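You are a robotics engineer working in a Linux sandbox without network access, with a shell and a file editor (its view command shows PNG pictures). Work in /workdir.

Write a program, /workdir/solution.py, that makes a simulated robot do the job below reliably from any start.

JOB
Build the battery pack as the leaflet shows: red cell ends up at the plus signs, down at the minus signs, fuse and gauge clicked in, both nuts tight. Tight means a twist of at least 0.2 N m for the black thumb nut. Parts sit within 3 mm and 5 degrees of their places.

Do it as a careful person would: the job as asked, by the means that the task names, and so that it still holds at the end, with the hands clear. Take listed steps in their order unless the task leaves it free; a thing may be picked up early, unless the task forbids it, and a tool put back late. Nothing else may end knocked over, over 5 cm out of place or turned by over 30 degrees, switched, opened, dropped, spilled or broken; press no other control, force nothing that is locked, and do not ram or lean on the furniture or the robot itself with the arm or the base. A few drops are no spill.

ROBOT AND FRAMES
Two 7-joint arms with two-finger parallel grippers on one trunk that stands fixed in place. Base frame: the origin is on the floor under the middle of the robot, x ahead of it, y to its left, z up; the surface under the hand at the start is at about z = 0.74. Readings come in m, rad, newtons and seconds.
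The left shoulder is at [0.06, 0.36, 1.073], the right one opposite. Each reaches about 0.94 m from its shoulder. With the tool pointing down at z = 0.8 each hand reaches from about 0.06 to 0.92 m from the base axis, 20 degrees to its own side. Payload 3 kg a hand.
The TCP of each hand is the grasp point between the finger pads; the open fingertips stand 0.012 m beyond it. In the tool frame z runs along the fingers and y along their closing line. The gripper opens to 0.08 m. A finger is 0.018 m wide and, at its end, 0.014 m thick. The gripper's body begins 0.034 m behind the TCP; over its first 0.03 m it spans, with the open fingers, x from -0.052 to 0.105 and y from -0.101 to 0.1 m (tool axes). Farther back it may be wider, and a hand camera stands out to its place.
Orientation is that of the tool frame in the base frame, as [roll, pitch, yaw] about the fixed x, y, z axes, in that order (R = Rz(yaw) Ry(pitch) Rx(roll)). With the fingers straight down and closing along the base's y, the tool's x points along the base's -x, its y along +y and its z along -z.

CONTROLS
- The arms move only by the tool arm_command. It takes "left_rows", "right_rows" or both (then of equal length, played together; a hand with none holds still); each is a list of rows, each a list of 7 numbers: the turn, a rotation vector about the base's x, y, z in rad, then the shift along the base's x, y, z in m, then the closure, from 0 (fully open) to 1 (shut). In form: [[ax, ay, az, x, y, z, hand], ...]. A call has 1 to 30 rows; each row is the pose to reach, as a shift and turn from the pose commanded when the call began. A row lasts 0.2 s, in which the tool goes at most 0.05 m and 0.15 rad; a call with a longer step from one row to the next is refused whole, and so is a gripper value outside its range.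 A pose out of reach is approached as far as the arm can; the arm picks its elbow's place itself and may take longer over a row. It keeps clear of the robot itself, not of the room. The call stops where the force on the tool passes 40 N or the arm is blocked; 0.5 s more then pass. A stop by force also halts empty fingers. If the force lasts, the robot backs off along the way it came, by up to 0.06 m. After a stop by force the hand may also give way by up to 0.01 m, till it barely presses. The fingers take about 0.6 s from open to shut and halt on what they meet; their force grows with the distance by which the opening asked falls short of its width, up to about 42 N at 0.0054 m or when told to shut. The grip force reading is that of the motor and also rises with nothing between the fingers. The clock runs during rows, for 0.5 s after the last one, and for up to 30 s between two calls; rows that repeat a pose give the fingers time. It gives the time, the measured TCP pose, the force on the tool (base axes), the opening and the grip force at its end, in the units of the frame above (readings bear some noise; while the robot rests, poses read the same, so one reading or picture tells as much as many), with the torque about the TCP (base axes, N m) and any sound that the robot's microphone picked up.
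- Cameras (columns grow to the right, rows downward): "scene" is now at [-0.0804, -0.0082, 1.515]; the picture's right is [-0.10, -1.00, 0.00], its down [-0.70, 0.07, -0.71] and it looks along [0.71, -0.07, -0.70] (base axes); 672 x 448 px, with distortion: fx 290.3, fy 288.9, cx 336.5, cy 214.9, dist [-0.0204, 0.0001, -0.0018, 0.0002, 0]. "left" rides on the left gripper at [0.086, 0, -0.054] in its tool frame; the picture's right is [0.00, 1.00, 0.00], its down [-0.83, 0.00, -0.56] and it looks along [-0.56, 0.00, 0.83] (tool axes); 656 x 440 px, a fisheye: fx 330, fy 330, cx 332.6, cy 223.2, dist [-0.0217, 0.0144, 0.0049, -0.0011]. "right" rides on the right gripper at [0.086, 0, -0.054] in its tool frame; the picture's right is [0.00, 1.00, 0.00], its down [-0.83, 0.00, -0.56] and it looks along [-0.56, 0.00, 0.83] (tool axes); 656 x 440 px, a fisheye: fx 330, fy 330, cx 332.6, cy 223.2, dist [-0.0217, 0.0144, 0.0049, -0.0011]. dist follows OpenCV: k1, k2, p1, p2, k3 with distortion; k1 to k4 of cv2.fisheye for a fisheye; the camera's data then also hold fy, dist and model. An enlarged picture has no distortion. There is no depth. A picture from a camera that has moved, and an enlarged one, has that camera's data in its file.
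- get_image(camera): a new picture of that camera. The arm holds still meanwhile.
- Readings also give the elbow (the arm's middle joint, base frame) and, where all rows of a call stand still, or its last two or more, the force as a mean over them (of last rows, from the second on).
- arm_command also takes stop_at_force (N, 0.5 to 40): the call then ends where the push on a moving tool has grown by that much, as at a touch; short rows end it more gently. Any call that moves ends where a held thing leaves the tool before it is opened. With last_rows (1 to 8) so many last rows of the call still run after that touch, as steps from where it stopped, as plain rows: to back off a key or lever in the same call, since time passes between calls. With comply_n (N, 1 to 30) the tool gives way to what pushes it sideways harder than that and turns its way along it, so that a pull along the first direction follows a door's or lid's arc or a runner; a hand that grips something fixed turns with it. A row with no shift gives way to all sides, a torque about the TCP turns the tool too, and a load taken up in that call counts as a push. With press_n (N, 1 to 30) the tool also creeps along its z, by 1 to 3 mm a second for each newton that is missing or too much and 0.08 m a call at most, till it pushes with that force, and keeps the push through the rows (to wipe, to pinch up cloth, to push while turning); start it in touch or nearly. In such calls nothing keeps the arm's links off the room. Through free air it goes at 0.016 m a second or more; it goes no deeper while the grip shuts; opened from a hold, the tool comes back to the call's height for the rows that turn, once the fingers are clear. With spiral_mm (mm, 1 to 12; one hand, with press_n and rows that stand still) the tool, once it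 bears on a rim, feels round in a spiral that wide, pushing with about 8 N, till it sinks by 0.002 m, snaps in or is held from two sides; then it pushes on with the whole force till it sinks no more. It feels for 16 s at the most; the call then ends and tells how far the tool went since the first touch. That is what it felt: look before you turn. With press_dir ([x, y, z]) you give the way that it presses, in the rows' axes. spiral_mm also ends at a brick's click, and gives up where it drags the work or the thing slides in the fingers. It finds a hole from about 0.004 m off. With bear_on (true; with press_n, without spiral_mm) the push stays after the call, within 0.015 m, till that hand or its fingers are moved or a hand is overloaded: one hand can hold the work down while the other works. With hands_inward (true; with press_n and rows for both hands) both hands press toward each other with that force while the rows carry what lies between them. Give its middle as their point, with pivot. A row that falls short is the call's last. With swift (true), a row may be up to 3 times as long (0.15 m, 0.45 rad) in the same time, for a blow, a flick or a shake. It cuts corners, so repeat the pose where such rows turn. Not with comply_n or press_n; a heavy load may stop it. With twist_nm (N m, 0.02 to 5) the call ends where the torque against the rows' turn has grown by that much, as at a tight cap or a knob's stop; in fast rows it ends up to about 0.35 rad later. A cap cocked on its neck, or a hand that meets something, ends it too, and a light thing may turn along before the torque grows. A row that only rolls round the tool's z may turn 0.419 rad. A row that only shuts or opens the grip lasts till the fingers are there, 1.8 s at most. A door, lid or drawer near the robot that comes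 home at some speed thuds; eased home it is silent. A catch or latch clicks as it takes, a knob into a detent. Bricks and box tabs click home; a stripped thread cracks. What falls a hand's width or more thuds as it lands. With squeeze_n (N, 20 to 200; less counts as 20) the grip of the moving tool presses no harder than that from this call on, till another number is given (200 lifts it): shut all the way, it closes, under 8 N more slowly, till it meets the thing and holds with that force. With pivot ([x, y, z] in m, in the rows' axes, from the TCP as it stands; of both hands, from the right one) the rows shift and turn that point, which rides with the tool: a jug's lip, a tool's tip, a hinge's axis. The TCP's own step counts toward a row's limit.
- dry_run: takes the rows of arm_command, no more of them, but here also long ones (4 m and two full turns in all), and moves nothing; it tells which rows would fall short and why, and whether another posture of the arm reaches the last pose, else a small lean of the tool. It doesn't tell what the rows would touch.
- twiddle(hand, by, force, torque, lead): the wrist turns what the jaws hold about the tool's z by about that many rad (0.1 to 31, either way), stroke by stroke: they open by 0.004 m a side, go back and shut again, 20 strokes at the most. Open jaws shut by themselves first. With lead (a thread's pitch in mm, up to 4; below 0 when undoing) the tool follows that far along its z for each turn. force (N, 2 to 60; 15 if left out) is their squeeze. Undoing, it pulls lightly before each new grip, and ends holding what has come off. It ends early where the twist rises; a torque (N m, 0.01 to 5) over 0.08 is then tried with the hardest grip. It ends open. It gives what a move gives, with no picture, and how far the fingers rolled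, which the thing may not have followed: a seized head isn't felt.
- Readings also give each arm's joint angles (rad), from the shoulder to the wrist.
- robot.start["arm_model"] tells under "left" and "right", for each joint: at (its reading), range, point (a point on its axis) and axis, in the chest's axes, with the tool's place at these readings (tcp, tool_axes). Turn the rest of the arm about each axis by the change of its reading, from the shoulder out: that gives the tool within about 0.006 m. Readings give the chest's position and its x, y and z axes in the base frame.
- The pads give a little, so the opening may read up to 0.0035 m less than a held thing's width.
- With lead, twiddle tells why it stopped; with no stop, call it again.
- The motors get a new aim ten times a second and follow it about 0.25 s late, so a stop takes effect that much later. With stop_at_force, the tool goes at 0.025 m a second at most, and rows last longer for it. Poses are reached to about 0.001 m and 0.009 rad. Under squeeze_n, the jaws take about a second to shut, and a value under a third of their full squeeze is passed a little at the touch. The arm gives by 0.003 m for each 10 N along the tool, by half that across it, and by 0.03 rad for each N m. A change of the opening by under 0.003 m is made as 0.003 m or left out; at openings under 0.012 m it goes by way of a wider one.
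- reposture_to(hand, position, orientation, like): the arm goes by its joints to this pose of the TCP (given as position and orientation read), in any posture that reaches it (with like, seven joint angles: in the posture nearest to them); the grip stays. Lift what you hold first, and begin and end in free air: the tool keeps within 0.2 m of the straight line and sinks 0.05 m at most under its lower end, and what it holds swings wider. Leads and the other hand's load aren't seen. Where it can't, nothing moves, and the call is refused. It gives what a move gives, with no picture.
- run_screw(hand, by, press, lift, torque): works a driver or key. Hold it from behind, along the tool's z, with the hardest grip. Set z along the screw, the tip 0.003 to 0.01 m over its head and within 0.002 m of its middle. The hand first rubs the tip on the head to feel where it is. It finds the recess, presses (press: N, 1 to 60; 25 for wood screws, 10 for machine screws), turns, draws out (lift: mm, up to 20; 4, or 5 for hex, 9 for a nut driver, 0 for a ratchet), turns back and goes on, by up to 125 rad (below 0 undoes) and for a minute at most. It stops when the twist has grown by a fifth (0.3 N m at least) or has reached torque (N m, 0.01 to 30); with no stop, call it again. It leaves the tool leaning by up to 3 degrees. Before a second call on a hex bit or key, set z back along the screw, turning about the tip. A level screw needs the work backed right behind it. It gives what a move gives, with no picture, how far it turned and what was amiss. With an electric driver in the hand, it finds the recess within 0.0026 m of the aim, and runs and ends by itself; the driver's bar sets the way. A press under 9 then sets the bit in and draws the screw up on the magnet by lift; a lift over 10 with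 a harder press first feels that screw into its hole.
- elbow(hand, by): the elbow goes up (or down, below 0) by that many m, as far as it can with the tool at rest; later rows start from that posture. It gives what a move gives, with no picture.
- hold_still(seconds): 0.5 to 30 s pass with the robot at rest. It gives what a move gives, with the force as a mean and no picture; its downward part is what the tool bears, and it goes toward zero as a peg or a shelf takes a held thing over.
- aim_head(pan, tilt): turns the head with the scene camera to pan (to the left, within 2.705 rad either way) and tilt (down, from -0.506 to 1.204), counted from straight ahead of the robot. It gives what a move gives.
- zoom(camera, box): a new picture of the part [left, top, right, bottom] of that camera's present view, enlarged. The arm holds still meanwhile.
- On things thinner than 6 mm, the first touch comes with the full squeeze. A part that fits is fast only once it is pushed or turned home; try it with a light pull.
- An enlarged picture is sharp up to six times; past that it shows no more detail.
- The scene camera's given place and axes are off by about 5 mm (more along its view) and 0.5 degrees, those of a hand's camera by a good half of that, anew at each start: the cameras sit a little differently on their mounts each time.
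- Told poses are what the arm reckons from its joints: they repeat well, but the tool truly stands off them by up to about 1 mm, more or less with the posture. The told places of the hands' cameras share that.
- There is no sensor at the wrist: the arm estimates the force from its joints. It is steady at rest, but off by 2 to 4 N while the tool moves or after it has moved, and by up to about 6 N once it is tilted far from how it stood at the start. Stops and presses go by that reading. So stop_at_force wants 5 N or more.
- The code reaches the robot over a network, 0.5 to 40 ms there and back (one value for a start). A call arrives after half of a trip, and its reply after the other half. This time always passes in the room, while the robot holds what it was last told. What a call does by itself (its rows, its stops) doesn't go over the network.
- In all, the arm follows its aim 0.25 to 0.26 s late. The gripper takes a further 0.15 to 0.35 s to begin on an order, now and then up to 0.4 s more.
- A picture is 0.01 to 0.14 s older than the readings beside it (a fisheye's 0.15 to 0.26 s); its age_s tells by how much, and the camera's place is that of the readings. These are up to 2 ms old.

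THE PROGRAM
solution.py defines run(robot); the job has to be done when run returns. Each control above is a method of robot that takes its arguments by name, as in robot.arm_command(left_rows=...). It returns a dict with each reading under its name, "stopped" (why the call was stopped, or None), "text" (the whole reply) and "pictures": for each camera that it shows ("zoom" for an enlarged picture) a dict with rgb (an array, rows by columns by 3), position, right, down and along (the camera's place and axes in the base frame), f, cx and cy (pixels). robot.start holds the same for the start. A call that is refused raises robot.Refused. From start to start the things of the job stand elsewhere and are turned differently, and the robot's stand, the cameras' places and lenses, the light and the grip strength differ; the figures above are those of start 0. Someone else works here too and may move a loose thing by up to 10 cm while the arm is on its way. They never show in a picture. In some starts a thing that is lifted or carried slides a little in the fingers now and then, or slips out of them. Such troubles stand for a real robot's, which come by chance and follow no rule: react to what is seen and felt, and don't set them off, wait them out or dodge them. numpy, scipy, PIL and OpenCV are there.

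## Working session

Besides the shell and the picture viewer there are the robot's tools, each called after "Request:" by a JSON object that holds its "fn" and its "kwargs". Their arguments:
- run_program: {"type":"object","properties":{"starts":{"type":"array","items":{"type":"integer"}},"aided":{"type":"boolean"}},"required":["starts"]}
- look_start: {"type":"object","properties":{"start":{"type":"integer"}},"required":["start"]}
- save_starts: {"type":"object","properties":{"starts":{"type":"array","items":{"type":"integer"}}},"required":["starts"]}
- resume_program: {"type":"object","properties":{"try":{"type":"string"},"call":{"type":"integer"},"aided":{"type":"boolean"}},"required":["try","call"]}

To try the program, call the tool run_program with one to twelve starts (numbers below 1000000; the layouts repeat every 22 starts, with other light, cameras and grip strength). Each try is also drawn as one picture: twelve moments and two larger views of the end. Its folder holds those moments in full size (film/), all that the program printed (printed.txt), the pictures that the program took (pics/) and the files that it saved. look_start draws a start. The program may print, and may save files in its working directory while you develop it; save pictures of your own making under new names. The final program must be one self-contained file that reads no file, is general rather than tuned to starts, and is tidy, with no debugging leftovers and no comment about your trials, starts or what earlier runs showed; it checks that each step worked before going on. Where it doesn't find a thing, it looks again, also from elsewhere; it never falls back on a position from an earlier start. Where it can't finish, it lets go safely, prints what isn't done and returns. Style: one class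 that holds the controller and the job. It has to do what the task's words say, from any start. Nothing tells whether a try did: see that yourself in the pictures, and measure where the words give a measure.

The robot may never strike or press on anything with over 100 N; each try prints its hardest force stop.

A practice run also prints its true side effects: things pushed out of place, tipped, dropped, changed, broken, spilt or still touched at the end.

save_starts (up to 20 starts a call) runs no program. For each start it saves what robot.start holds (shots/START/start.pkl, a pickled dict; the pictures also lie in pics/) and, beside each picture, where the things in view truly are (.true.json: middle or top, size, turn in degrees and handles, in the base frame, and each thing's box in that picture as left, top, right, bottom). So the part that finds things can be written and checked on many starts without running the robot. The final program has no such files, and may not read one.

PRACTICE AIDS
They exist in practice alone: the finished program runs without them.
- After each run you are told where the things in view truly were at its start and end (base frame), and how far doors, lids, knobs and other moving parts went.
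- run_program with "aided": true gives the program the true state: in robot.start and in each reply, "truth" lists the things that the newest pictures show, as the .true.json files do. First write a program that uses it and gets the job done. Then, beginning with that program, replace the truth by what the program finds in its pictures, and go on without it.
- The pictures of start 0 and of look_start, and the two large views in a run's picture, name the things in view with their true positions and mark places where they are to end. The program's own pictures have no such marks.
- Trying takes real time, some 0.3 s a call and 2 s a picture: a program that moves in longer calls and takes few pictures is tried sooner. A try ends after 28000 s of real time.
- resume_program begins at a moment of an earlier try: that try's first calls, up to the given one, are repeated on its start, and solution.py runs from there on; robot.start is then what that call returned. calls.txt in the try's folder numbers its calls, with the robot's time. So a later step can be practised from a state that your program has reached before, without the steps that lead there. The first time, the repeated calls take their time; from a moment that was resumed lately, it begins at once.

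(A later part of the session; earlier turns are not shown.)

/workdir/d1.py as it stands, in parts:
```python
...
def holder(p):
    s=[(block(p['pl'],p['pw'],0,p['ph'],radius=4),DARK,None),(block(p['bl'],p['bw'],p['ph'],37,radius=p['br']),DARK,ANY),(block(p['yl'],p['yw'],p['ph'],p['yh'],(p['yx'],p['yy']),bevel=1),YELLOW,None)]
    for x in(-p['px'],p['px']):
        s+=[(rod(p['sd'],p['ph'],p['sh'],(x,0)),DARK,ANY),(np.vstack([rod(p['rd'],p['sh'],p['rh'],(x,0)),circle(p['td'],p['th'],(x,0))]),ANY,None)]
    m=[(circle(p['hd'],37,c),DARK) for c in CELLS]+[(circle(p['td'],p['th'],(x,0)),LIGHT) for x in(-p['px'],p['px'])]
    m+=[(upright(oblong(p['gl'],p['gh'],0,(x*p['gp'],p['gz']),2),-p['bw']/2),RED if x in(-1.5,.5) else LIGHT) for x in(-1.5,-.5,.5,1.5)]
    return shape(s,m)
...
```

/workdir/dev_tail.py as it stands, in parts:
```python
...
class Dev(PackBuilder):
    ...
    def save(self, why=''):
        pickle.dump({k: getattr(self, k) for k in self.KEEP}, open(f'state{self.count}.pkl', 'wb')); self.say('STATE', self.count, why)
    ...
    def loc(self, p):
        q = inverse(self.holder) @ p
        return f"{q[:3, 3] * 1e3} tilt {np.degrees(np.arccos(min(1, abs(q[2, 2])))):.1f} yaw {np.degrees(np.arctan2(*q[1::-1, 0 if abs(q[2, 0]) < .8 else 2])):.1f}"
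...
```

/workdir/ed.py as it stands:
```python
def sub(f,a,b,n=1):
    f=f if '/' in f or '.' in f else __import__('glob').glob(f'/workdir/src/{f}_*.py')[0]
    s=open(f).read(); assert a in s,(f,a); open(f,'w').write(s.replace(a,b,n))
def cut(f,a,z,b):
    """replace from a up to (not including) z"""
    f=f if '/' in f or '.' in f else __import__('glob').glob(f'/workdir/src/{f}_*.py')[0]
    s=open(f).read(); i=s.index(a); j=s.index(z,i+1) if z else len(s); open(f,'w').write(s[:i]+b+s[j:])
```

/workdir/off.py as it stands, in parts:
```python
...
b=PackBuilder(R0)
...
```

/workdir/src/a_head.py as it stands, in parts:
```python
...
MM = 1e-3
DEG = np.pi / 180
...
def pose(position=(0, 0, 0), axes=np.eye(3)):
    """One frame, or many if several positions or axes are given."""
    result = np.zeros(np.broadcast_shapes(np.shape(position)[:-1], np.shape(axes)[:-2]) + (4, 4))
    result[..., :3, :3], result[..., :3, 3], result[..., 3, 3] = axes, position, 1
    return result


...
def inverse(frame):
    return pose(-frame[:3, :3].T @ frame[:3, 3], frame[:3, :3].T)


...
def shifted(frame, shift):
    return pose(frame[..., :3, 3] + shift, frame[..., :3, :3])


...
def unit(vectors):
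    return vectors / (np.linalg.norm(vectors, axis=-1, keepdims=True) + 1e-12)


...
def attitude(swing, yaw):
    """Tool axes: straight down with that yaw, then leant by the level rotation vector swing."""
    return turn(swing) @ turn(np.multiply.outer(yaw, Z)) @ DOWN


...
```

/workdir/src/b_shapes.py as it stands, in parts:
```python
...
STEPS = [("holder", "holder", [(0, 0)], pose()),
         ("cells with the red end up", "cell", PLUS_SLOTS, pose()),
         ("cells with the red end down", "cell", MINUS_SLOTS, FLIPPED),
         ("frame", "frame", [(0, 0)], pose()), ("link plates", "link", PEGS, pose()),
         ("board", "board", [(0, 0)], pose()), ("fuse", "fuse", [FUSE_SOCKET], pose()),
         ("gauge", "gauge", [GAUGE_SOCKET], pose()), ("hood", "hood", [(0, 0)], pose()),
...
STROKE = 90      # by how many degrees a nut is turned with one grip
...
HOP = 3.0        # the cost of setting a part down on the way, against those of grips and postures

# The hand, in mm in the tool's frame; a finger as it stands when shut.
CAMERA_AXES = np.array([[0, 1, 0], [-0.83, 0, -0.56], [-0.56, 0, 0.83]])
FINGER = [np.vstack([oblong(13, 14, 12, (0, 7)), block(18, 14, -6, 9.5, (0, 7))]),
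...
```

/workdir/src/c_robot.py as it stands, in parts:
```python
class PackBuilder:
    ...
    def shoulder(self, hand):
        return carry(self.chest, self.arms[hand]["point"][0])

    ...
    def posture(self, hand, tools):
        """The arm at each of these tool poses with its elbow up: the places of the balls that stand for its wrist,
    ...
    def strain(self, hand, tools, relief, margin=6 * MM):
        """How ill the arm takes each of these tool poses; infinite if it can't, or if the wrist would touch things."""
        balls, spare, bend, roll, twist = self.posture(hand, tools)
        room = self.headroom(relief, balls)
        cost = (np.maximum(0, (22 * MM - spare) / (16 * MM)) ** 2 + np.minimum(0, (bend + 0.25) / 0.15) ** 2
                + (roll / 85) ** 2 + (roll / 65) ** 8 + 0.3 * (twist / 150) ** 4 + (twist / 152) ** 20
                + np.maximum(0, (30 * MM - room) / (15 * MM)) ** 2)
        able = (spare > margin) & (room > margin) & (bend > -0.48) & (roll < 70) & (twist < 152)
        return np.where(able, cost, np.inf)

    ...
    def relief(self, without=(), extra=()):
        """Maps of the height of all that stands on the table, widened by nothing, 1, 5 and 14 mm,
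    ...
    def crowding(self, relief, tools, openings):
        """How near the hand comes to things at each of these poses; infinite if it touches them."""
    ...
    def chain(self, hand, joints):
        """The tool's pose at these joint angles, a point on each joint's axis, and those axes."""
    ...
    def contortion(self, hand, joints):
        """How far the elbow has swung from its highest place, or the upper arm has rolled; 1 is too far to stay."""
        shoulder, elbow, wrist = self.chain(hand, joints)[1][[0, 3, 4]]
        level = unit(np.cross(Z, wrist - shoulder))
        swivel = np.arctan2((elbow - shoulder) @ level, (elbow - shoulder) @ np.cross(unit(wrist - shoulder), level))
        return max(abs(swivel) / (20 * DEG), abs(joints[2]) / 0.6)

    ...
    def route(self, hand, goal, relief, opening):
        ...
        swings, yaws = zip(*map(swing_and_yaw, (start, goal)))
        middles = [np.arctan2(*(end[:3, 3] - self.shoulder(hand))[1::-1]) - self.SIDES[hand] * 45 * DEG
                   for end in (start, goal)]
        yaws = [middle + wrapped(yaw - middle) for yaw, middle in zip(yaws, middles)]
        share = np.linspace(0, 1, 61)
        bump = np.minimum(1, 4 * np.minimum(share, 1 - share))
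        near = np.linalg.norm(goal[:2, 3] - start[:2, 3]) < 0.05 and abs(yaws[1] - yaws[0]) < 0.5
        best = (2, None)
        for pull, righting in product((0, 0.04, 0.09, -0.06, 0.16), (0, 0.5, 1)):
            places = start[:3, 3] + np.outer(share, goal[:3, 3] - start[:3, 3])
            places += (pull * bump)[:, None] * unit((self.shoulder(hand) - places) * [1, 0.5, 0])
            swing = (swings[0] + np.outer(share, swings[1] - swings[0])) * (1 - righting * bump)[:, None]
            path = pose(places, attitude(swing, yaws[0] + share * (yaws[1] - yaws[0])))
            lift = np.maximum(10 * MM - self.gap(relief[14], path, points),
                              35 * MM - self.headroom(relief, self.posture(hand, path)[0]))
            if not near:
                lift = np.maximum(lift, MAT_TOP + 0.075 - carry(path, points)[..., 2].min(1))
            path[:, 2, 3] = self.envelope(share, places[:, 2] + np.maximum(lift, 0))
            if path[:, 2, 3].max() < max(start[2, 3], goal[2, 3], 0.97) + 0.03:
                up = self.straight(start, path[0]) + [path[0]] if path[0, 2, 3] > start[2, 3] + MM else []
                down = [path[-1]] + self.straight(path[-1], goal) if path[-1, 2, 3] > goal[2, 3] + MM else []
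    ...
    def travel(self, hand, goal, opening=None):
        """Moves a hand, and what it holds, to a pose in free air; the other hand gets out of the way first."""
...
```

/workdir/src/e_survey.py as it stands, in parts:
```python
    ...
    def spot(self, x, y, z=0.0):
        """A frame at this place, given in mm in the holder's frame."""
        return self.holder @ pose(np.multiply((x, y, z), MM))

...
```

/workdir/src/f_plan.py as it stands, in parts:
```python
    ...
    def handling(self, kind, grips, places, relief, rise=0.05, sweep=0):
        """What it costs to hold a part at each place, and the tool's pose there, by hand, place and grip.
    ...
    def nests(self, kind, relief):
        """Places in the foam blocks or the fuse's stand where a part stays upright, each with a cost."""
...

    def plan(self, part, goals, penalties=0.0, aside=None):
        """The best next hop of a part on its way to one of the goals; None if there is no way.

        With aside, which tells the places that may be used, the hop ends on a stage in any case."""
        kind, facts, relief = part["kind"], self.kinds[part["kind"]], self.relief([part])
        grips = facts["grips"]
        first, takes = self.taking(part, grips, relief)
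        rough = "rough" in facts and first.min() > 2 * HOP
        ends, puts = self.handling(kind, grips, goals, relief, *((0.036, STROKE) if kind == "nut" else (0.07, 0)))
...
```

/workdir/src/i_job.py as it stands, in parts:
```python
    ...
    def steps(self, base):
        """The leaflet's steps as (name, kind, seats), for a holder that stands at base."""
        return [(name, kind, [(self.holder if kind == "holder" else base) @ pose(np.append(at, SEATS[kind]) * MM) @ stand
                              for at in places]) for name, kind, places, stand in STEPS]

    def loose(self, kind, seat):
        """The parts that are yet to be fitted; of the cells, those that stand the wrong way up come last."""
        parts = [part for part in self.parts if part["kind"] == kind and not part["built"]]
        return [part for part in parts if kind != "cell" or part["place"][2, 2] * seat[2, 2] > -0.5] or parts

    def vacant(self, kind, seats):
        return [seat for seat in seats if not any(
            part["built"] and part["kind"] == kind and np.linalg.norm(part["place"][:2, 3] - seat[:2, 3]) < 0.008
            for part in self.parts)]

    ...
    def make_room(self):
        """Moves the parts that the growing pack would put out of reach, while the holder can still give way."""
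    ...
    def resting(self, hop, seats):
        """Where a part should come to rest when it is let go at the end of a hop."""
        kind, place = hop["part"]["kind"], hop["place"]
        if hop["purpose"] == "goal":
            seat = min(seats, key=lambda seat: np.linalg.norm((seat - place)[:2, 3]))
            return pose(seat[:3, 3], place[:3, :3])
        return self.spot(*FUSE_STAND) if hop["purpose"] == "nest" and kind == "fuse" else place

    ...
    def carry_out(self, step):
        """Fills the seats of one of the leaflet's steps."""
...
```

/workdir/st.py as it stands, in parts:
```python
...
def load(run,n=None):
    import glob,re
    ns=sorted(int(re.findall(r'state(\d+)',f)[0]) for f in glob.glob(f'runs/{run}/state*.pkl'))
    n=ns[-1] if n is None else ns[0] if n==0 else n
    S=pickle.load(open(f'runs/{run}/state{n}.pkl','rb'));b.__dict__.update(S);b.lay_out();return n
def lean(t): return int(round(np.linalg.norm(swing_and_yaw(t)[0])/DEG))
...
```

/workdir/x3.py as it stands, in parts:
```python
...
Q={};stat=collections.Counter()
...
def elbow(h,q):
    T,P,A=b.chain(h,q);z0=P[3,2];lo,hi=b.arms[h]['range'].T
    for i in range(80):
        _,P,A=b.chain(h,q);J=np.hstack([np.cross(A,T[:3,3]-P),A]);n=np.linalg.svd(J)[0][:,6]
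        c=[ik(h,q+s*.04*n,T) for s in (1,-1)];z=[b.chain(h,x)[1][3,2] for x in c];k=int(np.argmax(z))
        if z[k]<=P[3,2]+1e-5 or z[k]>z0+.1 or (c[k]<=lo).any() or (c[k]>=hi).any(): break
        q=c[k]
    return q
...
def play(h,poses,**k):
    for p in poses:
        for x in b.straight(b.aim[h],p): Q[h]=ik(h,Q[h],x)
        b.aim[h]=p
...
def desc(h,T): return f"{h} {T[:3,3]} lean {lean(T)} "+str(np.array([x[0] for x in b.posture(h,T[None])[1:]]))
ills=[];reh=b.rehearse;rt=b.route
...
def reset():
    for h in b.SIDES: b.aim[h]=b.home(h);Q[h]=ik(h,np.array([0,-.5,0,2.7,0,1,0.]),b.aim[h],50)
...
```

```bash
cd /workdir && cat v/x3a.txt | cut -c1-250; cat > x4.py <<'E'
__name__='x';exec(open('x3.py').read())
rng=np.random.default_rng(int(sys.argv[2]));load(sys.argv[1],0);b.held=dict.fromkeys(b.SIDES);rel=b.relief();reset();out=[]
while len(out)<1200:
    h='right';a=rng.uniform(0,7);p=b.spot(rng.uniform(-380,420),rng.uniform(-180,130),rng.choice([10,40,110]))[:3,3]
    g=pose(p,attitude(rng.uniform(20,53)*DEG*np.array([np.cos(a),np.sin(a),0]),rng.uniform(0,7)))
    s=max(b.strain(h,shifted(g,u*Z)[None],rel)[0] for u in (0,.05))
    if s>8 or b.crowding(rel,g[None],np.array([.04]))[0]==np.inf: continue
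    ills.clear();rt(h,shifted(g,.035*Z),rel,.04);out.append([min(ills or [9]),s,*[x[0] for x in b.posture(h,g[None])[1:]]])
np.save(f'v/x4_{sys.argv[2]}.npy',out)
E
export OMP_NUM_THREADS=1; python x4.py 052_start12 1 & python x4.py 052_start16 2; wait; cat > x5.py <<'E'
import numpy as np
np.set_printoptions(precision=2,suppress=True,linewidth=200)
A=np.vstack([np.load(f'v/x4_{k}.npy') for k in (1,2)]);ill,s,spare,bend,roll,twist=A.T
print(len(A),(ill>=2).sum(),(ill>=1.4).sum());B=A[ill>=2];print(B[np.argsort(B[:,3])])
for name,ok in dict(a=roll<60,b=twist+.5*roll<160,c=(twist+.5*roll<160)&(roll<62),d=(twist+.5*roll<160)&(roll<45+60*abs(bend))).items(): print(name,ok.sum(),(ill[ok]>=2).sum(),(ill[ok]>=1.4).sum())
E
python x5.py
```

```text
052_start11 {'first': 115, 'good': 2, 'elbow': 21, 'fair': 6} 10
052_start12 {'first': 52, 'elbow': 4} 3
   052_start16:330 [30.3, 2.8, 1.4, 38.2, 13.6, 3.6, 2.2, 28.3, 8.1, 1.6, 1.4, 1.4, 23.6, 11.6, 5.0] 
       right [ 0.42 -0.42  1.03] lean 0 [ 0.4   0.82  0.   35.51] [ 0.18 -0.55 -0.34  2.69 -0.21  0.98  0.  ] -> right [ 0.67 -0.22  0.8 ] lean 30 [  0.24  -0.16  32.48 123.04]
052_start16 {'first': 57, 'elbow': 5, 'poor': 1} 4
   052_start19:312 [1.6, 1.4, 9.6, 1.7, 1.5, 5.9, 1.8, 1.5, 1.4, 8.1, 131.6, 26.4, 2.0, 1.5, 1.4] 
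       right [0.76 0.18 0.84] lean 38 [ 0.02  0.31  9.75 60.42] [ 0.53  1.26  0.21  0.9  -0.58  0.38  0.48] -> right [ 0.84 -0.06  0.88] lean 38 [ 0.06  0.36 39.22 25.86]
   052_start19:623 [1.6, 1.6, 1.6, 1.6, 1.6, 1.6, 1.6, 1.6, 1.6, 1.7, 1.6, 1.6, 1.6, 1.6, 1.6] 
       right [ 0.78 -0.26  0.82] lean 37 [ 0.16 -0.15 25.59 30.37] [ 0.26  0.82 -0.28  1.76 -1.03 -0.13  1.21] -> right [ 0.79 -0.26  0.81] lean 14 [ 0.07  0.72 15.47 50.56]
052_start19 {'first': 133, 'good': 7, 'elbow': 31, 'poor': 2, 'fair': 1} 8
   052_start21:462 [3.4, 2.1, 4.8, 5.4, 7.1, 2.9, 31.8, 5.8, 2.3, 4.6, 8.5, 7.6, 17.1, 4.1, 7.6] 
       right [ 0.63 -0.12  0.79] lean 37 [ 0.23 -0.28 39.14 36.83] [ 0.86  0.77 -0.28  2.17  0.67 -0.35  0.01] -> right [ 0.63 -0.11  0.78] lean 45 [ 0.24 -0.48 31.39 42.87]
   052_start21:462 [2.2, 2.1, 1.5, 2.4, 2.1, 1.5, 2.3, 2.1, 1.7, 2.2, 1.6, 1.5, 14.9, 2.4, 2.0] 
       right [ 0.63 -0.12  0.79] lean 37 [ 0.23 -0.28 39.14 36.83] [ 0.86  0.77 -0.28  2.17  0.67 -0.35  0.01] -> right [ 0.42 -0.42  1.03] lean 0 [ 0.4   0.82  0.   35.51]
   052_start21:462 [16.1, 31.3, 2.2, 2.5, 17.5, 33.9, 2.3, 4.8, 32.1, 27.8, 2.1, 2.1, 39.9, 18.9, 4.9] 
       right [ 0.42 -0.42  1.03] lean 0 [ 0.4   0.82  0.   35.51] [-0.16 -0.52 -0.01  2.7  -0.01  0.96 -0.16] -> right [ 0.63 -0.11  0.78] lean 45 [ 0.24 -0.48 31.39 42.87]
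052_start21:462 no way for the right hand
   052_start21:467 [16.2, 32.2, 2.8, 2.5, 18.4, 34.7, 2.3, 5.6, 33.1, 28.3, 2.1, 2.1, 40.0, 18.9, 4.9] 
       right [ 0.42 -0.42  1.03] lean 0 [ 0.4   0.82  0.   35.51] [-0.16 -0.52 -0.01  2.7  -0.01  0.96 -0.16] -> right [ 0.63 -0.12  0.78] lean 46 [ 0.24 -0.48 31.49 42.92]
   052_start21:467 [16.2, 32.2, 2.8, 2.5, 18.4, 34.7, 2.3, 5.6, 33.1, 28.3, 2.1, 2.1, 40.0, 18.9, 4.9] 
       right [ 0.42 -0.42  1.03] lean 0 [ 0.4   0.82  0.   35.51] [-0.16 -0.52 -0.01  2.7  -0.01  0.96 -0.16] -> right [ 0.63 -0.12  0.78] lean 46 [ 0.24 -0.48 31.49 42.92]
052_start21:467 no way for the right hand
   052_start21:512 [50.2, 31.7, 36.9, 3.7, 18.5, 27.4, 26.3, 6.7, 16.1, 8.3, 60.1, 54.1, 23.5, 5.5, 10.6] 
       left [0.47 0.19 0.99] lean 40 [ 0.46 -0.19 32.81 62.15] [ 0.24 -0.19 -0.16  2.8  -1.17 -0.27  0.79] -> left [0.42 0.42 1.03] lean 0 [ 0.4   0.82  0.   35.55]
  far reposture left [0.47 0.19 1.03] lean 40 [ 0.43 -0.02 55.71 83.96] [ 0.08 -0.2   0.03  2.5  -2.19 -0.33  1.89]
   052_start21:536 [48.1, 29.9, 36.2, 3.3, 16.9, 26.4, 26.4, 5.2, 15.0, 6.1, 58.3, 54.2, 23.6, 4.9, 9.5] 
       left [0.47 0.19 0.99] lean 40 [ 0.46 -0.19 32.84 62.16] [ 0.23 -0.19 -0.15  2.79 -1.17 -0.28  0.8 ] -> left [0.42 0.42 1.03] lean 0 [ 0.4   0.82  0.   35.55]
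  far reposture left [0.47 0.19 1.03] lean 40 [ 0.43 -0.02 55.76 84.  ] [ 0.08 -0.2   0.03  2.5  -2.18 -0.33  1.89]
   052_start21:539 [44.5, 25.8, 33.6, 2.5, 13.1, 23.4, 26.2, 15.3, 11.6, 2.1, 55.0, 52.7, 23.3, 3.6, 6.6] 
       left [0.47 0.19 0.99] lean 40 [ 0.46 -0.19 32.76 62.11] [ 0.2  -0.19 -0.12  2.79 -1.19 -0.28  0.81] -> left [0.42 0.42 1.03] lean 0 [ 0.4   0.82  0.   35.55]
  far reposture left [0.47 0.19 1.03] lean 40 [ 0.43 -0.02 55.71 83.96] [ 0.07 -0.2   0.04  2.5  -2.18 -0.33  1.89]
   052_start21:560 [44.5, 25.8, 33.6, 2.5, 13.1, 23.4, 26.2, 15.3, 11.6, 2.1, 55.0, 52.7, 23.3, 3.6, 6.6] 
       left [0.47 0.19 0.99] lean 40 [ 0.46 -0.19 32.76 62.11] [ 0.2  -0.19 -0.12  2.79 -1.19 -0.28  0.81] -> left [0.42 0.42 1.03] lean 0 [ 0.4   0.82  0.   35.55]
  far reposture left [0.47 0.19 1.03] lean 40 [ 0.43 -0.02 55.71 83.96] [ 0.07 -0.2   0.04  2.5  -2.18 -0.33  1.89]
   052_start21:563 [44.2, 25.5, 33.3, 2.5, 13.0, 23.2, 26.3, 15.3, 11.4, 126.0, 54.7, 52.4, 23.4, 3.6, 6.5] 
       left [0.47 0.19 0.99] lean 40 [ 0.46 -0.19 32.75 62.1 ] [ 0.2  -0.19 -0.12  2.79 -1.19 -0.28  0.81] -> left [0.42 0.42 1.03] lean 0 [ 0.4   0.82  0.   35.55]
  far reposture left [0.47 0.19 1.03] lean 40 [ 0.43 -0.02 55.7  83.96] [ 0.07 -0.2   0.04  2.5  -2.18 -0.33  1.89]
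   052_start21:587 [44.5, 25.8, 33.6, 2.5, 13.1, 23.4, 26.2, 15.3, 11.6, 2.1, 55.0, 52.7, 23.3, 3.6, 6.6] 
       left [0.47 0.19 0.99] lean 40 [ 0.46 -0.19 32.76 62.11] [ 0.2  -0.19 -0.12  2.79 -1.19 -0.28  0.81] -> left [0.42 0.42 1.03] lean 0 [ 0.4   0.82  0.   35.55]
  far reposture left [0.47 0.19 1.03] lean 40 [ 0.43 -0.02 55.71 83.96] [ 0.07 -0.2   0.04  2.5  -2.18 -0.33  1.89]
052_start21 {'first': 118, 'elbow': 22, 'good': 1, 'none': 10, 'poor': 1, 'fail': 2, 'fair': 4, 'reposture_to': 6, 'far reposture': 6} 9
   052_start17:130 [1.9, 1.5, 6.4, 2.0, 1.6, 6.4, 2.1, 1.6, 1.4, 1.6, 3.8, 12.0, 2.1, 1.7, 1.4] 
       left [ 0.81 -0.08  0.8 ] lean 46 [  0.03   0.05  23.29 107.23] [ 0.6   1.27 -0.18  1.06 -0.41  0.03 -2.49] -> left [ 0.73 -0.12  0.79] lean 38 [  0.05   0.22  45.14 119.82]
052_start17 {'first': 90, 'good': 3, 'elbow': 17, 'poor': 1, 'fair': 1} 5
2400 55 67
[[  2.     2.12   0.37  -0.45  26.76 127.46]
 [  2.     1.8    0.37  -0.43  33.74 122.98]
 [  2.1    1.76   0.38  -0.42  48.29 114.54]
 [  2.1    1.33   0.32  -0.4   44.45  57.26]
 [  2.     1.4    0.31  -0.39  49.29 119.29]
 [  2.     1.24   0.37  -0.39  48.56  44.31]
 [  2.1    1.02   0.28  -0.36  37.98 131.88]
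 [  2.1    0.42   0.36  -0.32  32.33  90.81]
 [  2.3    0.34   0.39  -0.31  30.17  78.43]
 [  2.1    0.72   0.34  -0.31  43.44 121.44]
 [  2.     0.87   0.32  -0.3   49.36  49.23]
 [  2.     1.21   0.34  -0.28  52.69  80.83]
 [  2.1    0.71   0.27  -0.28  43.09 135.84]
 [  2.     0.84   0.31  -0.27  46.52  80.25]
 [  2.1    0.83   0.36  -0.27  45.83  57.16]
 [  2.     0.64   0.34  -0.26  38.75 113.09]
 [  2.1    0.73   0.2   -0.26  47.73 114.13]
 [  2.     1.29   0.21  -0.25  56.88  67.85]
 [  2.1    0.51   0.35  -0.24  35.05  93.48]
 [  2.3    0.83   0.31  -0.23  43.37 120.54]
 [  2.1    1.94   0.25  -0.22  62.89  82.86]
 [  2.     2.31   0.25  -0.19  63.94 106.04]
 [  2.     2.29   0.28  -0.18  61.07 123.92]
 [  2.     2.17   0.25  -0.15  55.15  42.35]
 [  2.1    2.06   0.3   -0.13  60.02 113.39]
 [  2.1    1.56   0.2   -0.09  62.89 119.45]
 [  2.1    2.55   0.21  -0.04  69.91 109.46]
 [  2.     2.48   0.37   0.03  69.43 117.81]
 [  2.1    2.19   0.29   0.04  67.87 120.76]
 [  2.1    1.39   0.31   0.05  39.11 150.84]
 [  2.     1.92   0.31   0.06  65.51 133.25]
 [  2.     2.07   0.33   0.06  67.13 122.98]
 [  2.3    1.11   0.26   0.08  43.73 141.02]
 [  2.     1.82   0.36   0.08  65.85 115.73]
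 [  2.1    1.38   0.25   0.12  59.39 139.7 ]
 [  2.1    1.15   0.11   0.13  47.75 143.17]
 [  2.     1.8    0.26   0.14  65.62 119.25]
 [  2.3    1.62   0.11   0.16  51.97 146.4 ]
 [  2.1    1.95   0.26   0.16  65.26 136.79]
 [  4.3    1.22   0.22   0.17  46.1  143.42]
 [  2.4    1.92   0.1    0.17  64.27 140.44]
 [  2.     1.36   0.21   0.2   62.04 120.51]
 [  2.1    1.3    0.26   0.21  61.26 123.64]
 [  2.1    0.79   0.29   0.21  51.75 133.17]
 [  4.9    1.59   0.18   0.21  62.74 134.96]
 [  2.1    1.54   0.2    0.24  63.26 126.71]
 [  2.     1.22   0.3    0.26  54.29 140.84]
 [  2.1    1.24   0.19   0.27  60.44 126.32]
 [  2.1    0.95   0.29   0.28  57.05 122.2 ]
 [  2.     1.08   0.27   0.31  59.1  120.29]
 [  9.     1.     0.11   0.37  55.71 134.57]
 [  5.     1.51   0.21   0.37  42.46 147.79]
 [  2.     1.42   0.34   0.47  38.18 146.55]
 [  2.1    1.49   0.09   0.47  43.26 148.77]
 [  9.     0.12   0.11   0.81  28.64  31.7 ]]
a 2254 36 48
b 2293 40 51
c 2194 29 40
d 2095 25 36
```

```bash
cd /workdir && grep -v "fit \|PRINT" runs/052_start21/log.txt | awk -F'[][ ]' '$2>=425 && $2<=505' | cut -c1-250
```

```text
[425 650s]   lower  short -0.06 xy [0.4 0.4] F [0.5 0.1 0.9]
[426 652s]   lower  short 1.34 xy [0.2 0.3] F [0.8 0.5 2.7]
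[428 654s]   jaws 0.00 -> 18.00
[432 658s]   grip fuse v 432 best 0.67 n 15 moved [-2.2  0.9 -1.2] [-0.1  0.6 -0. ]
[434 662s]   lower STOP short 4.79 xy [0.3 0.2] F [-0.4  1.1  0.4]
[435 664s]   jaws 26.60 -> 26.90
[437 665s]   locate v 437 0.91 [  90.1 -139.4    2.2] tilt 90.0 yaw -90.2 off 0.75
[437 665s]   ended [  90.1 -139.4    2.7] tilt 90.0 yaw -90.2 
[437 665s] STATE 437 
[437 665s] HOP fuse right nest  cost 6.30 lean 50 37 from [  90.1 -139.4    2.7] tilt 90.0 yaw -90.2 real 1035
[443 673s]   lower  short 0.02 xy [-0.2 -0.1] F [-1.5  0.   1.9]
[444 675s]   lower STOP short 1.82 xy [ 0.2 -0.1] F [-2.   0.3  2.9]
[446 677s]   jaws 0.00 -> 18.20
[449 681s]   elbow right 9.56 [ 1.   0.6 -0.4  1.9 -0.5  0.9  0. ] tool moved 0.67
[451 684s]   elbow right 4.88 [ 0.9  0.5 -0.3  2.1 -0.7  0.6  0.5] tool moved 0.62
[453 686s]   elbow right 1.23 [ 0.7  0.5 -0.3  2.1 -1.1  0.3  1.2] tool moved 0.72
[455 690s]   elbow right 23.20 [ 1.2  0.7 -0.8  2.3 -0.5 -0.2  1.2] tool moved 0.47
[457 692s]   elbow right 25.73 [ 1.1  0.8 -0.7  2.2 -0.2 -0.3  1. ] tool moved 0.33
[459 693s]   grip fuse v 459 best 0.85 n 1 moved [ 0.5 -0.1 -0.6] [0.7 8.5 0.2]
[460 693s]   line_up 0.92 tip [-0.3  2.8  6.5] [10.2  0.1 -1.8] values [-0.5 -0.1 -0.5 -0.  -0.1  0.  -0.6 -0.  -0.   0.1  1.8 -1.1  0.   0.   0.   0.   0.   0. ]
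[461 694s]   reply: the force on the tool passed its limit at 40 N (the readings are from after the stop) {}
[468 703s]   line_up 0.81 tip [0.3 0.8 4.6] [-8.5 -0.6 -2.6] values [ 0.4  0.3 -0.2 -0.   0.5 -0.  -0.9  0.2 -0.6  0.2 -9.8 -2.4 -0.2 -0.4  1.2  0.2 -0.1 -0.1]
[471 707s]   line_up 0.89 tip [-1.4  0.   0.1] [ 0.2 -0.4 -0.4] values [-0.4  0.2  0.1  0.  -0.6  0.2 -0.1 -0.4  0.1  0.4 -0.3 -0.1 -0.4 -0.9  0.4 -0.2 -0.  -0. ]
[481 716s]   fed 5.7:-0(0.5,0.1|1,1) 5.7:-0(0.5,0.1|1,1) 4.9:-0(-0.4,0.2|1,1) 3.8:0(-0.5,-0.0|1,0) 2.9:-1(0.6,-0.4|1,0) 1.8:0(0.5,-0.4|1,0) 1.5:-0(0.5,-0.0|2,-1) 0.8:1(0.1,0.2|5,-1) -0.5:0(0.2,0.3|3,-1)
[481 716s]   feed -> True
[482 718s]   jaws 26.60 -> 26.20
[488 725s]   locate v 488 0.98 [164.9 -35.7   8.5] tilt 0.2 yaw -0.5 off 1.13
[488 725s]   ended [164.9 -35.7   8.5] tilt 0.2 yaw -0.5 
[488 725s] STATE 488 
[488 725s] HOP fuse right goal  cost 0.00 lean 0 0 from [164.9 -35.7   8.5] tilt 0.2 yaw -0.5 real 1092
[492 732s]   elbow right 11.60 [ 0.1  0.6  0.3  1.9 -0.3  0.7 -1. ] tool moved 0.43
[496 736s]   lower  short -0.11 xy [-0.3 -0.4] F [0.6 1.4 1.2]
[497 738s]   lower  short 0.49 xy [-0.1 -0.5] F [-0.1  0.4  1.9]
[498 739s]   jaws 0.00 -> 4.30
[501 744s]   grip fuse v 501 best 0.74 n 1 moved [-0.7  0.7 -0.7] [ 0.4 -1.  -0.7]
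[502 744s]   line_up 0.84 tip [-1.2 -1.  10.7] [0.8 0.1 1.3] values [-0.  -0.1  0.4  0.5  0.2 -0.  -0.1 -0.5  0.3 -0.4 -0.3  0.4  0.   0.   0.   0.   0.   0. ]
```

```bash
cd /workdir && cat > q2.py <<'E'
exec(open('st.py').read())
def pos(h,T):
    _,s,be,r,t=b.posture(h,T[None]);return f"[b{be[0]:.2f} r{r[0]:.0f} t{t[0]:.0f}]" if be[0]<.15 or r[0]>55 or t[0]+.5*r[0]>160 else ''
def perform(h,seats=()):
    h['put']=h['place']@inverse(h['part']['place'])@h['take'];kind=h['part']['kind'];a,z=pos(h['hand'],h['take']),pos(h['hand'],h['put'])
    if a or z or (kind=='fuse' and h['purpose']=='nest') or ALL and(kind!='cell' or h['cost']>2): out.append(f"{kind[:3]}{h['hand'][0].upper()}{lean(h['take'])}{a}/{lean(h['put'])}{z}{'~'*int(h['rough'])}{'' if h['purpose']=='goal' else '>'+h['purpose'][0]}({h['cost']:.1f})")
    h['part'].update(place=b.resting(h,seats),built=h['purpose']=='goal');n[0]+=1
b.perform=perform;ALL=sys.argv[1]=='a'
for s in map(int,sys.argv[1+ALL:]):
    load(f'052_start{s}' if s>10 else f'046_start{s+66}',0);t=time.time();out=[];n=[0];b.make_room()
    for step in range(len(STEPS)):
        try: b.carry_out(step)
        except RuntimeError as e:
            out.append(f'FAIL {e}');_,kind,seats=b.steps(b.holder)[step]
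            for p,q in zip(b.loose(kind,seats[0]),b.vacant(kind,seats)): p.update(place=q,built=True)
    print(s,b.holder[:2,3].round(2),n[0],'hops',' '.join(out),flush=True)
E
export OMP_NUM_THREADS=1; python q2.py $(seq 0 10) > v/q2a.txt & python q2.py $(seq 11 21) > v/q2b.txt; wait; cat v/q2a.txt v/q2b.txt
```

```text
0 [ 0.78 -0.  ] 21 hops fusL46[b0.04 r47 t77]/38>n(7.3) nutR22[b0.13 r1 t43]/22(0.3)
1 [0.78 0.  ] 24 hops linR30/30[b-0.19 r3 t46]>s(4.1) fusL50/37>n(6.5)
2 [0.73 0.  ] 20 hops fusR50/37[b-0.29 r31 t37]>n(6.4) gauR31[b-0.28 r15 t71]/50>n(5.1)
3 [ 0.67 -0.1 ] 20 hops fusL50/37>n(6.5) gauR40[b-0.45 r35 t41]/50>n(7.7)
4 [ 0.82 -0.1 ] 27 hops fraL38[b0.07 r29 t97]/38(5.5) fusR46/38[b-0.23 r18 t36]>n(7.3) gauR45/45[b-0.31 r10 t40]>n(4.7) hooR30/30[b-0.00 r16 t56]>s(5.2)
5 [ 0.78 -0.1 ] 23 hops celL22[b0.10 r0 t46]/22(0.2) celL22[b0.08 r6 t35]/22(0.5) fusR46[b0.25 r61 t2]/38[b-0.34 r15 t41]>n(7.4)
6 [ 0.77 -0.1 ] 21 hops celL22[b0.10 r1 t46]/22(0.2) celL22[b0.08 r6 t35]/22(0.5) boaR12[b0.15 r23 t110]/7(0.2) fusR46/38[b-0.34 r15 t41]>n(7.1)
7 [ 0.67 -0.15] 20 hops fusR50[b0.30 r58 t24]/34[b-0.47 r6 t45]>n(9.1)
8 [ 0.67 -0.05] 21 hops fusR22/22[b-0.16 r16 t42]~>s(10.9) fusL50/37>n(6.7) gauR15/15[b0.11 r30 t19]>s(8.4)
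9 [ 0.72 -0.  ] 21 hops fusR30[b-0.17 r9 t131]/30>s(12.0) fusL46/38>n(7.1)
10 [0.77 0.05] 22 hops linR30[b0.00 r15 t26]/30(1.8) fusL50/37>n(7.9) gauL45[b-0.25 r50 t120]/45>n(4.9)
11 [0.78 0.05] 22 hops fusR46[b0.24 r50 t146]/46>s(15.7) fusR50/37[b-0.09 r52 t18]>n(9.1)
12 [0.68 0.  ] 21 hops fusR34[b-0.14 r41 t117]/34>s(12.8) fusR46/38[b-0.40 r28 t43]>n(7.8)
13 [ 0.73 -0.1 ] 21 hops fusR50/34[b-0.34 r14 t42]>n(7.0) gauR40[b0.07 r68 t13]/50[b-0.34 r31 t31]>n(7.9)
14 [0.72 0.05] 21 hops boaR9[b0.10 r10 t131]/0(0.2) fusR34[b0.50 r35 t147]/34>s(13.0) fusL46[b0.26 r60 t11]/38[b0.13 r54 t131]>n(7.8) gauL45[b0.03 r4 t131]/45>n(4.3)
15 [0.72 0.05] 20 hops fusL50/37[b0.14 r52 t129]>n(7.0)
16 [ 0.67 -0.05] 20 hops fusR30[b-0.22 r27 t128]/30~>s(12.3) fusL46/38>n(7.3)
17 [0.77 0.05] 21 hops fusL46[b0.01 r34 t95]/38>n(8.8) gauL45[b0.09 r1 t134]/45>n(5.3)
18 [ 0.77 -0.05] 24 hops linL30/30[b-0.22 r1 t45]>s(5.1) celL22[b0.07 r10 t61]/22(1.2) fusR50/37[b-0.27 r25 t36]>n(6.1) gauR45/45[b-0.30 r21 t35]>n(4.7)
19 [ 0.82 -0.1 ] 23 hops fusR46/38[b-0.22 r19 t36]>n(6.9) gauR45/45[b-0.30 r10 t40]>n(5.3) nutR22[b0.07 r8 t57]/22(0.3)
20 [0.73 0.  ] 22 hops fusR50/37[b-0.30 r31 t37]>n(6.4)
21 [0.67 0.05] 19 hops fusR50/37[b-0.29 r38 t38]>n(6.6)
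```

```bash
cd /workdir && python - <<'E'
from ed import *
sub('c','''        cost = (np.maximum(0, (22 * MM - spare) / (16 * MM)) ** 2 + np.minimum(0, (bend + 0.25) / 0.15) ** 2
                + (roll / 85) ** 2 + (roll / 65) ** 8 + 0.3 * (twist / 150) ** 4 + (twist / 152) ** 20
                + np.maximum(0, (30 * MM - room) / (15 * MM)) ** 2)
''','''        cost = (np.maximum(0, (22 * MM - spare) / (16 * MM)) ** 2 + np.maximum(0, (30 * MM - room) / (15 * MM)) ** 2
                + np.minimum(0, (bend + 0.25) / 0.15) ** 2 + np.minimum(0, (bend - 0.15) * (25 + roll) / 18) ** 2
                + (roll / 85) ** 2 + (roll / 65) ** 8 + 0.3 * (twist / 150) ** 4 + ((twist + roll / 2) / 162) ** 20)
''')
sub('c','''        for pull, righting in product((0, 0.04, 0.09, -0.06, 0.16), (0, 0.5, 1)):
''','''        for sway, pull, righting in product((0, 0.3, -0.3), (0, 0.05, -0.06, 0.12), (0, 0.5, 1)):
''')
sub('c','''            places += (pull * bump)[:, None] * unit((self.shoulder(hand) - places) * [1, 0.5, 0])
            swing = (swings[0] + np.outer(share, swings[1] - swings[0])) * (1 - righting * bump)[:, None]
''','''            inward = bump[:, None] * unit((self.shoulder(hand) - places) * [1, 0.5, 0])
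            swing = (swings[0] + np.outer(share, swings[1] - swings[0])) * (1 - righting * bump)[:, None]
            places, swing = places + pull * inward, swing + sway * inward
''')
E
cat > q3.py <<'E'
__name__='x';exec(open('x3.py').read())
def pos(h,T):
    _,s,be,r,t=b.posture(h,T[None]);return f"[b{be[0]:.2f} r{r[0]:.0f} t{t[0]:.0f}]" if be[0]<.0 or r[0]>55 or t[0]+.5*r[0]>160 else ''
worst=[0]
def route(h,g,*a):
    ills.clear();r=rt(h,g,*a);worst[0]=max(worst[0],min(ills or [9]));return r
b.route=route
def perform(h,seats=()):
    h['put']=h['place']@inverse(h['part']['place'])@h['take'];kind=h['part']['kind'];a,z=pos(h['hand'],h['take']),pos(h['hand'],h['put']);w=[];rel=b.relief([h['part']]);b.surroundings=lambda h:rel
    for T,up in ((h['take'],.035),(h['put'],.02)):
        worst[0]=0
        try: b.travel(h['hand'],shifted(T,up*Z));b.play(h['hand'],[T]);worst[0]=max(worst[0],np.linalg.norm((b.chain(h['hand'],Q[h['hand']])[0]-T)[:3,3])*1e3);b.play(h['hand'],[shifted(T,.045*Z)])
        except RuntimeError as e: pass
        w.append(round(worst[0],1))
    if a or z or max(w)>1.3 or (kind=='fuse' and h['purpose']=='nest') or ALL and(kind!='cell' or h['cost']>2): out.append(f"{kind[:3]}{h['hand'][0].upper()}{lean(h['take'])}{a}/{lean(h['put'])}{z}{'~'*int(h['rough'])}{'' if h['purpose']=='goal' else '>'+h['purpose'][0]}({h['cost']:.1f})"+(f"!{w[0]},{w[1]}" if max(w)>1.3 else ''))
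    h['part'].update(place=b.resting(h,seats),built=h['purpose']=='goal');n[0]+=1
b.perform=perform;ALL=sys.argv[1]=='a'
for s in map(int,sys.argv[1+ALL:]):
    load(f'052_start{s}' if s>10 else f'046_start{s+66}',0);reset();b.held=dict.fromkeys(b.SIDES);t=time.time();out=[];n=[0];b.make_room()
    for step in range(len(STEPS)):
        try: b.carry_out(step)
        except RuntimeError as e:
            out.append(f'FAIL {e}');_,kind,seats=b.steps(b.holder)[step]
            for p,q in zip(b.loose(kind,seats[0]),b.vacant(kind,seats)): p.update(place=q,built=True)
    print(s,b.holder[:2,3].round(2),n[0],'hops',' '.join(out),flush=True)
E
export OMP_NUM_THREADS=1; python q3.py $(seq 0 10) > v/q2a.txt 2>&1 & python q3.py $(seq 11 21) > v/q2b.txt 2>&1; wait; cat v/q2a.txt v/q2b.txt
```

```text
0 [ 0.78 -0.  ] 21 hops fusL46/38>n(7.6)
1 [0.78 0.  ] 24 hops fusL50/37>n(6.5)
2 [0.73 0.  ] 20 hops fusL50/37>n(6.7) gauR31[b-0.28 r15 t71]/50>n(6.0)
3 [ 0.67 -0.1 ] 21 hops fusL50/37>n(6.6)
4 [ 0.82 -0.1 ] 27 hops fusR46/38[b-0.23 r18 t36]>n(8.1) hooR30/30[b-0.00 r16 t56]>s(5.2)
5 [ 0.78 -0.1 ] 23 hops fusR50[b0.23 r63 t5]/34[b-0.24 r17 t39]>n(8.3)
6 [ 0.77 -0.1 ] 21 hops fusR46/38[b-0.34 r15 t41]>n(8.3)
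7 [ 0.67 -0.15] 20 hops fusR50[b0.30 r58 t24]/34[b-0.47 r6 t45]>n(10.2)
8 [ 0.67 -0.05] 21 hops fusR22/22[b-0.16 r16 t42]~>s(11.6) fusL50/37>n(7.0)
9 [ 0.72 -0.  ] 21 hops fusL46/38>n(7.3)
10 [0.77 0.05] 22 hops fusL50/37>n(7.9) gauL45[b0.28 r57 t16]/45>n(4.9)
11 [0.78 0.05] 22 hops fusR50[b0.16 r58 t139]/50>s(18.8)!2.1,0.7 fusR50/37[b-0.09 r52 t18]>n(9.6) fusR22/22(1.4)!1.4,0.3
12 [0.68 0.  ] 22 hops fusR34[b-0.14 r41 t117]/34>s(15.7) fusL50/34>n(7.0)
13 [ 0.73 -0.1 ] 22 hops fusR50/34[b-0.34 r14 t42]>n(8.1)
14 [0.72 0.05] 21 hops fusR34[b0.50 r35 t147]/34>s(14.1) fusL50[b0.22 r63 t7]/34>n(8.1)
15 [0.72 0.05] 20 hops fusL50/37>n(7.4)
16 [ 0.67 -0.05] 20 hops fusL50[b0.25 r62 t92]/37>n(7.9)
17 [0.77 0.05] 21 hops fusL46/38>n(9.1)
  far reposture right [0.65 0.12 1.03] lean 45 [ 0.04  0.67 40.78 59.11] [ 0.49  1.73  0.11  0.1   0.8   2.11 -1.17]
18 [ 0.77 -0.05] 24 hops fusR50/34[b-0.19 r28 t33]>n(7.3) gauR45/45>n(5.0)!0.7,79.4 gauR0/0(0.0)!175.9,0.6
19 [ 0.82 -0.1 ] 23 hops fusR50/37[b-0.20 r19 t36]>n(7.7)
20 [0.73 0.  ] 22 hops fusL50/37>n(6.7)
21 [0.67 0.05] 19 hops fusL50/34>n(7.6)
```

```bash
cd /workdir && python - <<'E'
from ed import *
cut('f','    def plan(self',None,'''    def cheapest(self, part, grips, relief, places, extra, purposes, rough=False, **room):
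        """The best hop of a part to one of these places with one of these grips, which cost that much extra."""
        first, takes = self.taking(part, grips, relief)
        ends, puts = self.handling(part["kind"], grips, places, relief, **room)
        total = first + ends + extra
        side, place, grip = np.unravel_index(total.argmin(), total.shape)
        take, put = takes[side, 0, grip], puts[side, place, grip]
        return dict(part=part, hand=list(self.SIDES)[side], width=grips["widths"][grip], rough=rough, cost=total.min(),
                    take=take, place=put @ inverse(take) @ part["place"], purpose=purposes[place])
XX
''')
E
cp bak/src_052/f_plan.py src/f_plan.py; python - <<'E'
from ed import *
cut('f','    def plan(self',None,'''    def cheapest(self, part, grips, taking, putting, extra, purposes, rough=False):
        """The best hop among these ways to take a part and to put it down, which cost that much extra."""
        (first, takes), (second, puts) = taking, putting
        total = first + second + extra
        side, place, grip = np.unravel_index(total.argmin(), total.shape)
        take, put = takes[side, 0, grip], puts[side, place, grip]
        return dict(part=part, hand=list(self.SIDES)[side], width=grips["widths"][grip], rough=rough, cost=total.min(),
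                    take=take, place=put @ inverse(take) @ part["place"], purpose=purposes[place])

    def stagings(self, part, relief, taking, ends, aside):
        """The best hops to a place on the way, given what it costs to end the way with each hand and grip."""
        kind, facts = part["kind"], self.kinds[part["kind"]]
        count = 900 if kind == "holder" else 24 if aside else 8
        clearings = self.clearings(kind, facts.get("stands", facts["rests"]), relief, count)
        stages, prices = map(np.array, zip(*[(place, kind == "cell") for place in clearings], *self.nests(kind, relief)))
        purposes = np.where(np.arange(len(stages)) < len(clearings), "stage", "nest")
        grips, onward = facts["grips"], np.full((len(stages), 1), np.inf)
        putting = self.handling(kind, grips, stages, relief)
        for _ in range(3):
            ending = np.concatenate([ends, putting[0] + onward], 1).min(1, keepdims=True)
            onward = (HOP + prices + (putting[0] + grips["costs"] + ending).min((0, 2)))[:, None]
        if aside:
            onward = np.where(aside(stages)[:, None], np.minimum(onward, 30), np.inf)
        hops = [self.cheapest(part, grips, taking, putting, onward, purposes)]
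        if "rough" in facts and taking[0].min() > ROUGH:
            best = np.argsort(self.taking(part, facts["rough"], relief)[0].min((0, 1)))[:60]
            grips, onward[purposes == "nest"] = {name: column[best] for name, column in facts["rough"].items()}, np.inf
            hops.append(self.cheapest(part, grips, self.taking(part, grips, relief),
                                      self.handling(kind, grips, stages, relief), onward + ROUGH, purposes, True))
        return hops

    def plan(self, part, goals, penalties, aside=None):
        """The best next hop of a part on its way to one of the goals; None if there is no way.

        With aside, which tells the places that may be used, the hop ends on a stage in any case."""
        kind, grips, relief = part["kind"], self.kinds[part["kind"]]["grips"], self.relief([part])
        taking = self.taking(part, grips, relief)
        putting = self.handling(kind, grips, goals, relief, *((0.036, STROKE) if kind == "nut" else (0.07, 0)))
        extra = penalties[:, None] + np.where(grips["weak"], np.inf, 0)
        hops = [] if aside else [self.cheapest(part, grips, taking, putting, extra, ["goal"] * len(goals))]
        if aside or hops[0]["cost"] > HOP:
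            hops += self.stagings(part, relief, taking, putting[0] + extra, aside)
        return min((hop for hop in hops if hop["cost"] < np.inf), key=lambda hop: hop["cost"], default=None)
''')
sub('b','''
# The hand, in mm''','''ROUGH = 2.5      # the cost of a grip in which the part may turn

# The hand, in mm''')
E
grep -n "HOP = " -A2 src/b_shapes.py; cat > x6.py <<'E'
sys=__import__('sys');sys.argv=['x'];exec(open('q3.py').read().replace("ALL=sys.argv[1]=='a'","ALL=0"))
load('052_start18',0);reset();b.held=dict.fromkeys(b.SIDES);out=[];n=[0]
p0=b.perform
def pf(h,seats=()):
    if h['part']['kind']=='gauge' and h['purpose']=='nest':
        put=h['place']@inverse(h['part']['place'])@h['take'];hand=h['hand'];print(desc(hand,put),loc(h['place']));rel=b.relief([h['part']]);b.surroundings=lambda h:rel
        b.travel(hand,shifted(h['take'],.035*Z));b.travel(hand,shifted(put,.02*Z));print(ills,Q[hand])
        for z in (.015,.01,.005,0): b.play(hand,[shifted(put,z*Z)]);print(Q[hand],(b.chain(hand,Q[hand])[0]-put)[:3,3]*1e3,b.contortion(hand,Q[hand]))
        raise SystemExit
    p0(h,seats)
b.perform=pf;b.make_room()
for s in range(9): b.carry_out(s)
E
python x6.py
```

```text
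32:HOP = 3.0        # the cost of setting a part down on the way, against those of grips and postures
33-ROUGH = 2.5      # the cost of a grip in which the part may turn
34-
right [0.65 0.12 0.79] lean 45 [ 0.04  0.56 45.07 71.59] [-173. -125.   22.] tilt 0.0 yaw -60.0
[1.3, 1.3, 1.3, 1.3, 1.3, 1.3, 1.4, 1.4, 1.4, 1.3, 1.3, 1.3, 1.3, 1.3, 1.3, 1.3, 1.3, 1.3, 1.4, 6.1, 1.2, 1.2, 1.2, 1.3, 1.4, 1.4, 1.4, 1.4, 1.4, 1.4, 1.3, 1.4, 1.4, 1.3, 1.4, 1.4] [ 0.57  1.73  0.32  0.1   0.47  1.71 -1.61]
[ 0.56  1.73  0.29  0.1   0.5   1.68 -1.62] [-77.52  40.96 -23.74] 8.157767789646764
[ 0.55  1.73  0.27  0.1   0.52  1.66 -1.62] [-66.82  37.   -24.41] 8.228413953604644
[ 0.54  1.73  0.24  0.1   0.55  1.64 -1.63] [-57.18  33.29 -24.93] 8.296622228727871
[ 0.53  1.73  0.22  0.1   0.57  1.62 -1.64] [-48.45  29.86 -25.33] 8.362307559906872
```

```bash
cd /workdir && cat >> x6.py <<'E'
E
python - <<'E'
s=open('/workdir/x6.py').read()
s=s.replace("b.travel(hand,shifted(put,.02*Z));print(ills,Q[hand])","""P=rt(hand,shifted(put,.02*Z),rel,.04)
        for p in P: b.play(hand,[p]);print(desc(hand,p),Q[hand],round(b.contortion(hand,Q[hand]),2),(b.chain(hand,Q[hand])[0]-p)[:3,3]*1e3)
        print(elbow(hand,Q[hand]))""")
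open('/workdir/x6.py','w').write(s)
E
python x6.py | tail -22
```

```text
right [0.65 0.02 0.84] lean 38 [ 0.08  0.68 35.72 12.71] [ 0.71  0.86  0.01  1.42 -0.72  1.14 -0.97] 0.01 [-0.01 -0.    0.  ]
right [0.66 0.03 0.84] lean 31 [ 0.07  0.74 29.36 18.39] [ 0.65  0.87  0.05  1.37 -0.64  1.11 -1.06] 0.12 [-0.01 -0.01  0.  ]
right [0.67 0.04 0.84] lean 24 [ 0.06  0.8  22.37 24.64] [ 0.59  0.92  0.11  1.27 -0.55  1.12 -1.15] 0.25 [-0.02 -0.01  0.  ]
right [0.7  0.06 0.84] lean 17 [ 0.03  0.88 15.28 31.35] [ 0.56  1.06  0.16  1.01 -0.45  1.21 -1.27] 0.39 [-0. -0.  0.]
right [0.7  0.1  0.85] lean 17 [-0.    0.95 14.23 32.94] [ 0.65  1.34  0.12  0.46 -0.4   1.45 -1.34] 8.76 [-0.27 -0.22  0.01]
right [0.7  0.11 0.85] lean 13 [-0.    0.97 10.47 33.67] [ 0.68  1.37  0.03  0.4  -0.23  1.45 -1.37] 8.94 [-2.62 -1.59  0.05]
right [0.69 0.11 0.85] lean 6 [ 0.01  0.95  4.52 35.53] [ 0.66  1.5   0.1   0.16 -0.18  1.53 -1.42] 8.73 [-0.01 -0.01  0.  ]
right [0.69 0.11 0.85] lean 2 [ 0.02  0.92  1.93 39.13] [ 0.64  1.61  0.16  0.1  -0.12  1.6  -1.46] 8.55 [-28.57  -8.29 -64.92]
right [0.68 0.11 0.85] lean 9 [ 0.03  0.88  8.79 43.57] [ 0.66  1.73  0.22  0.1  -0.06  1.79 -1.5 ] 8.37 [-113.82  -26.19 -152.35]
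right [0.67 0.11 0.85] lean 16 [ 0.03  0.83 15.93 48.54] [ 0.66  1.73  0.27  0.1   0.01  1.85 -1.52] 8.22 [-134.04  -10.77 -145.03]
right [0.67 0.11 0.86] lean 23 [ 0.04  0.78 23.17 53.77] [ 0.66  1.73  0.32  0.1   0.09  1.89 -1.53] 8.07 [-152.99    6.02 -133.82]
right [0.66 0.12 0.86] lean 31 [ 0.04  0.72 30.36 59.03] [ 0.66  1.73  0.37  0.1   0.17  1.93 -1.53] 7.93 [-169.52   23.42 -119.09]
right [0.66 0.12 0.86] lean 38 [ 0.05  0.65 37.31 64.14] [ 0.66  1.73  0.41  0.1   0.25  1.96 -1.53] 7.81 [-182.95   40.95 -101.23]
right [0.65 0.12 0.86] lean 45 [ 0.05  0.58 43.94 68.93] [ 0.66  1.73  0.45  0.1   0.34  1.98 -1.53] 7.69 [-193.01   58.28  -80.7 ]
right [0.65 0.12 0.86] lean 45 [ 0.05  0.58 43.94 68.93] [ 0.64  1.73  0.43  0.1   0.37  1.97 -1.53] 7.76 [-181.94   54.73  -82.03]
right [0.65 0.12 0.83] lean 45 [ 0.04  0.57 44.38 70.01] [ 0.62  1.73  0.4   0.1   0.39  1.85 -1.57] 7.85 [-145.93   56.46  -62.96]
right [0.65 0.12 0.81] lean 45 [ 0.04  0.56 44.79 70.96] [ 0.59  1.73  0.37  0.1   0.42  1.74 -1.61] 7.93 [-107.15   54.27  -41.52]
[ 0.59  1.73  0.37  0.1   0.42  1.74 -1.61]
[ 0.57  1.73  0.34  0.1   0.45  1.7  -1.62] [-92.43  49.6  -22.6 ] 8.012306373716694
[ 0.56  1.73  0.31  0.1   0.47  1.68 -1.63] [-79.45  45.02 -23.45] 8.089882891819862
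[ 0.55  1.73  0.29  0.1   0.5   1.65 -1.64] [-67.95  40.67 -24.12] 8.165173907592514
[ 0.54  1.73  0.26  0.1   0.53  1.63 -1.64] [-57.69  36.61 -24.64] 8.238026341919447
```

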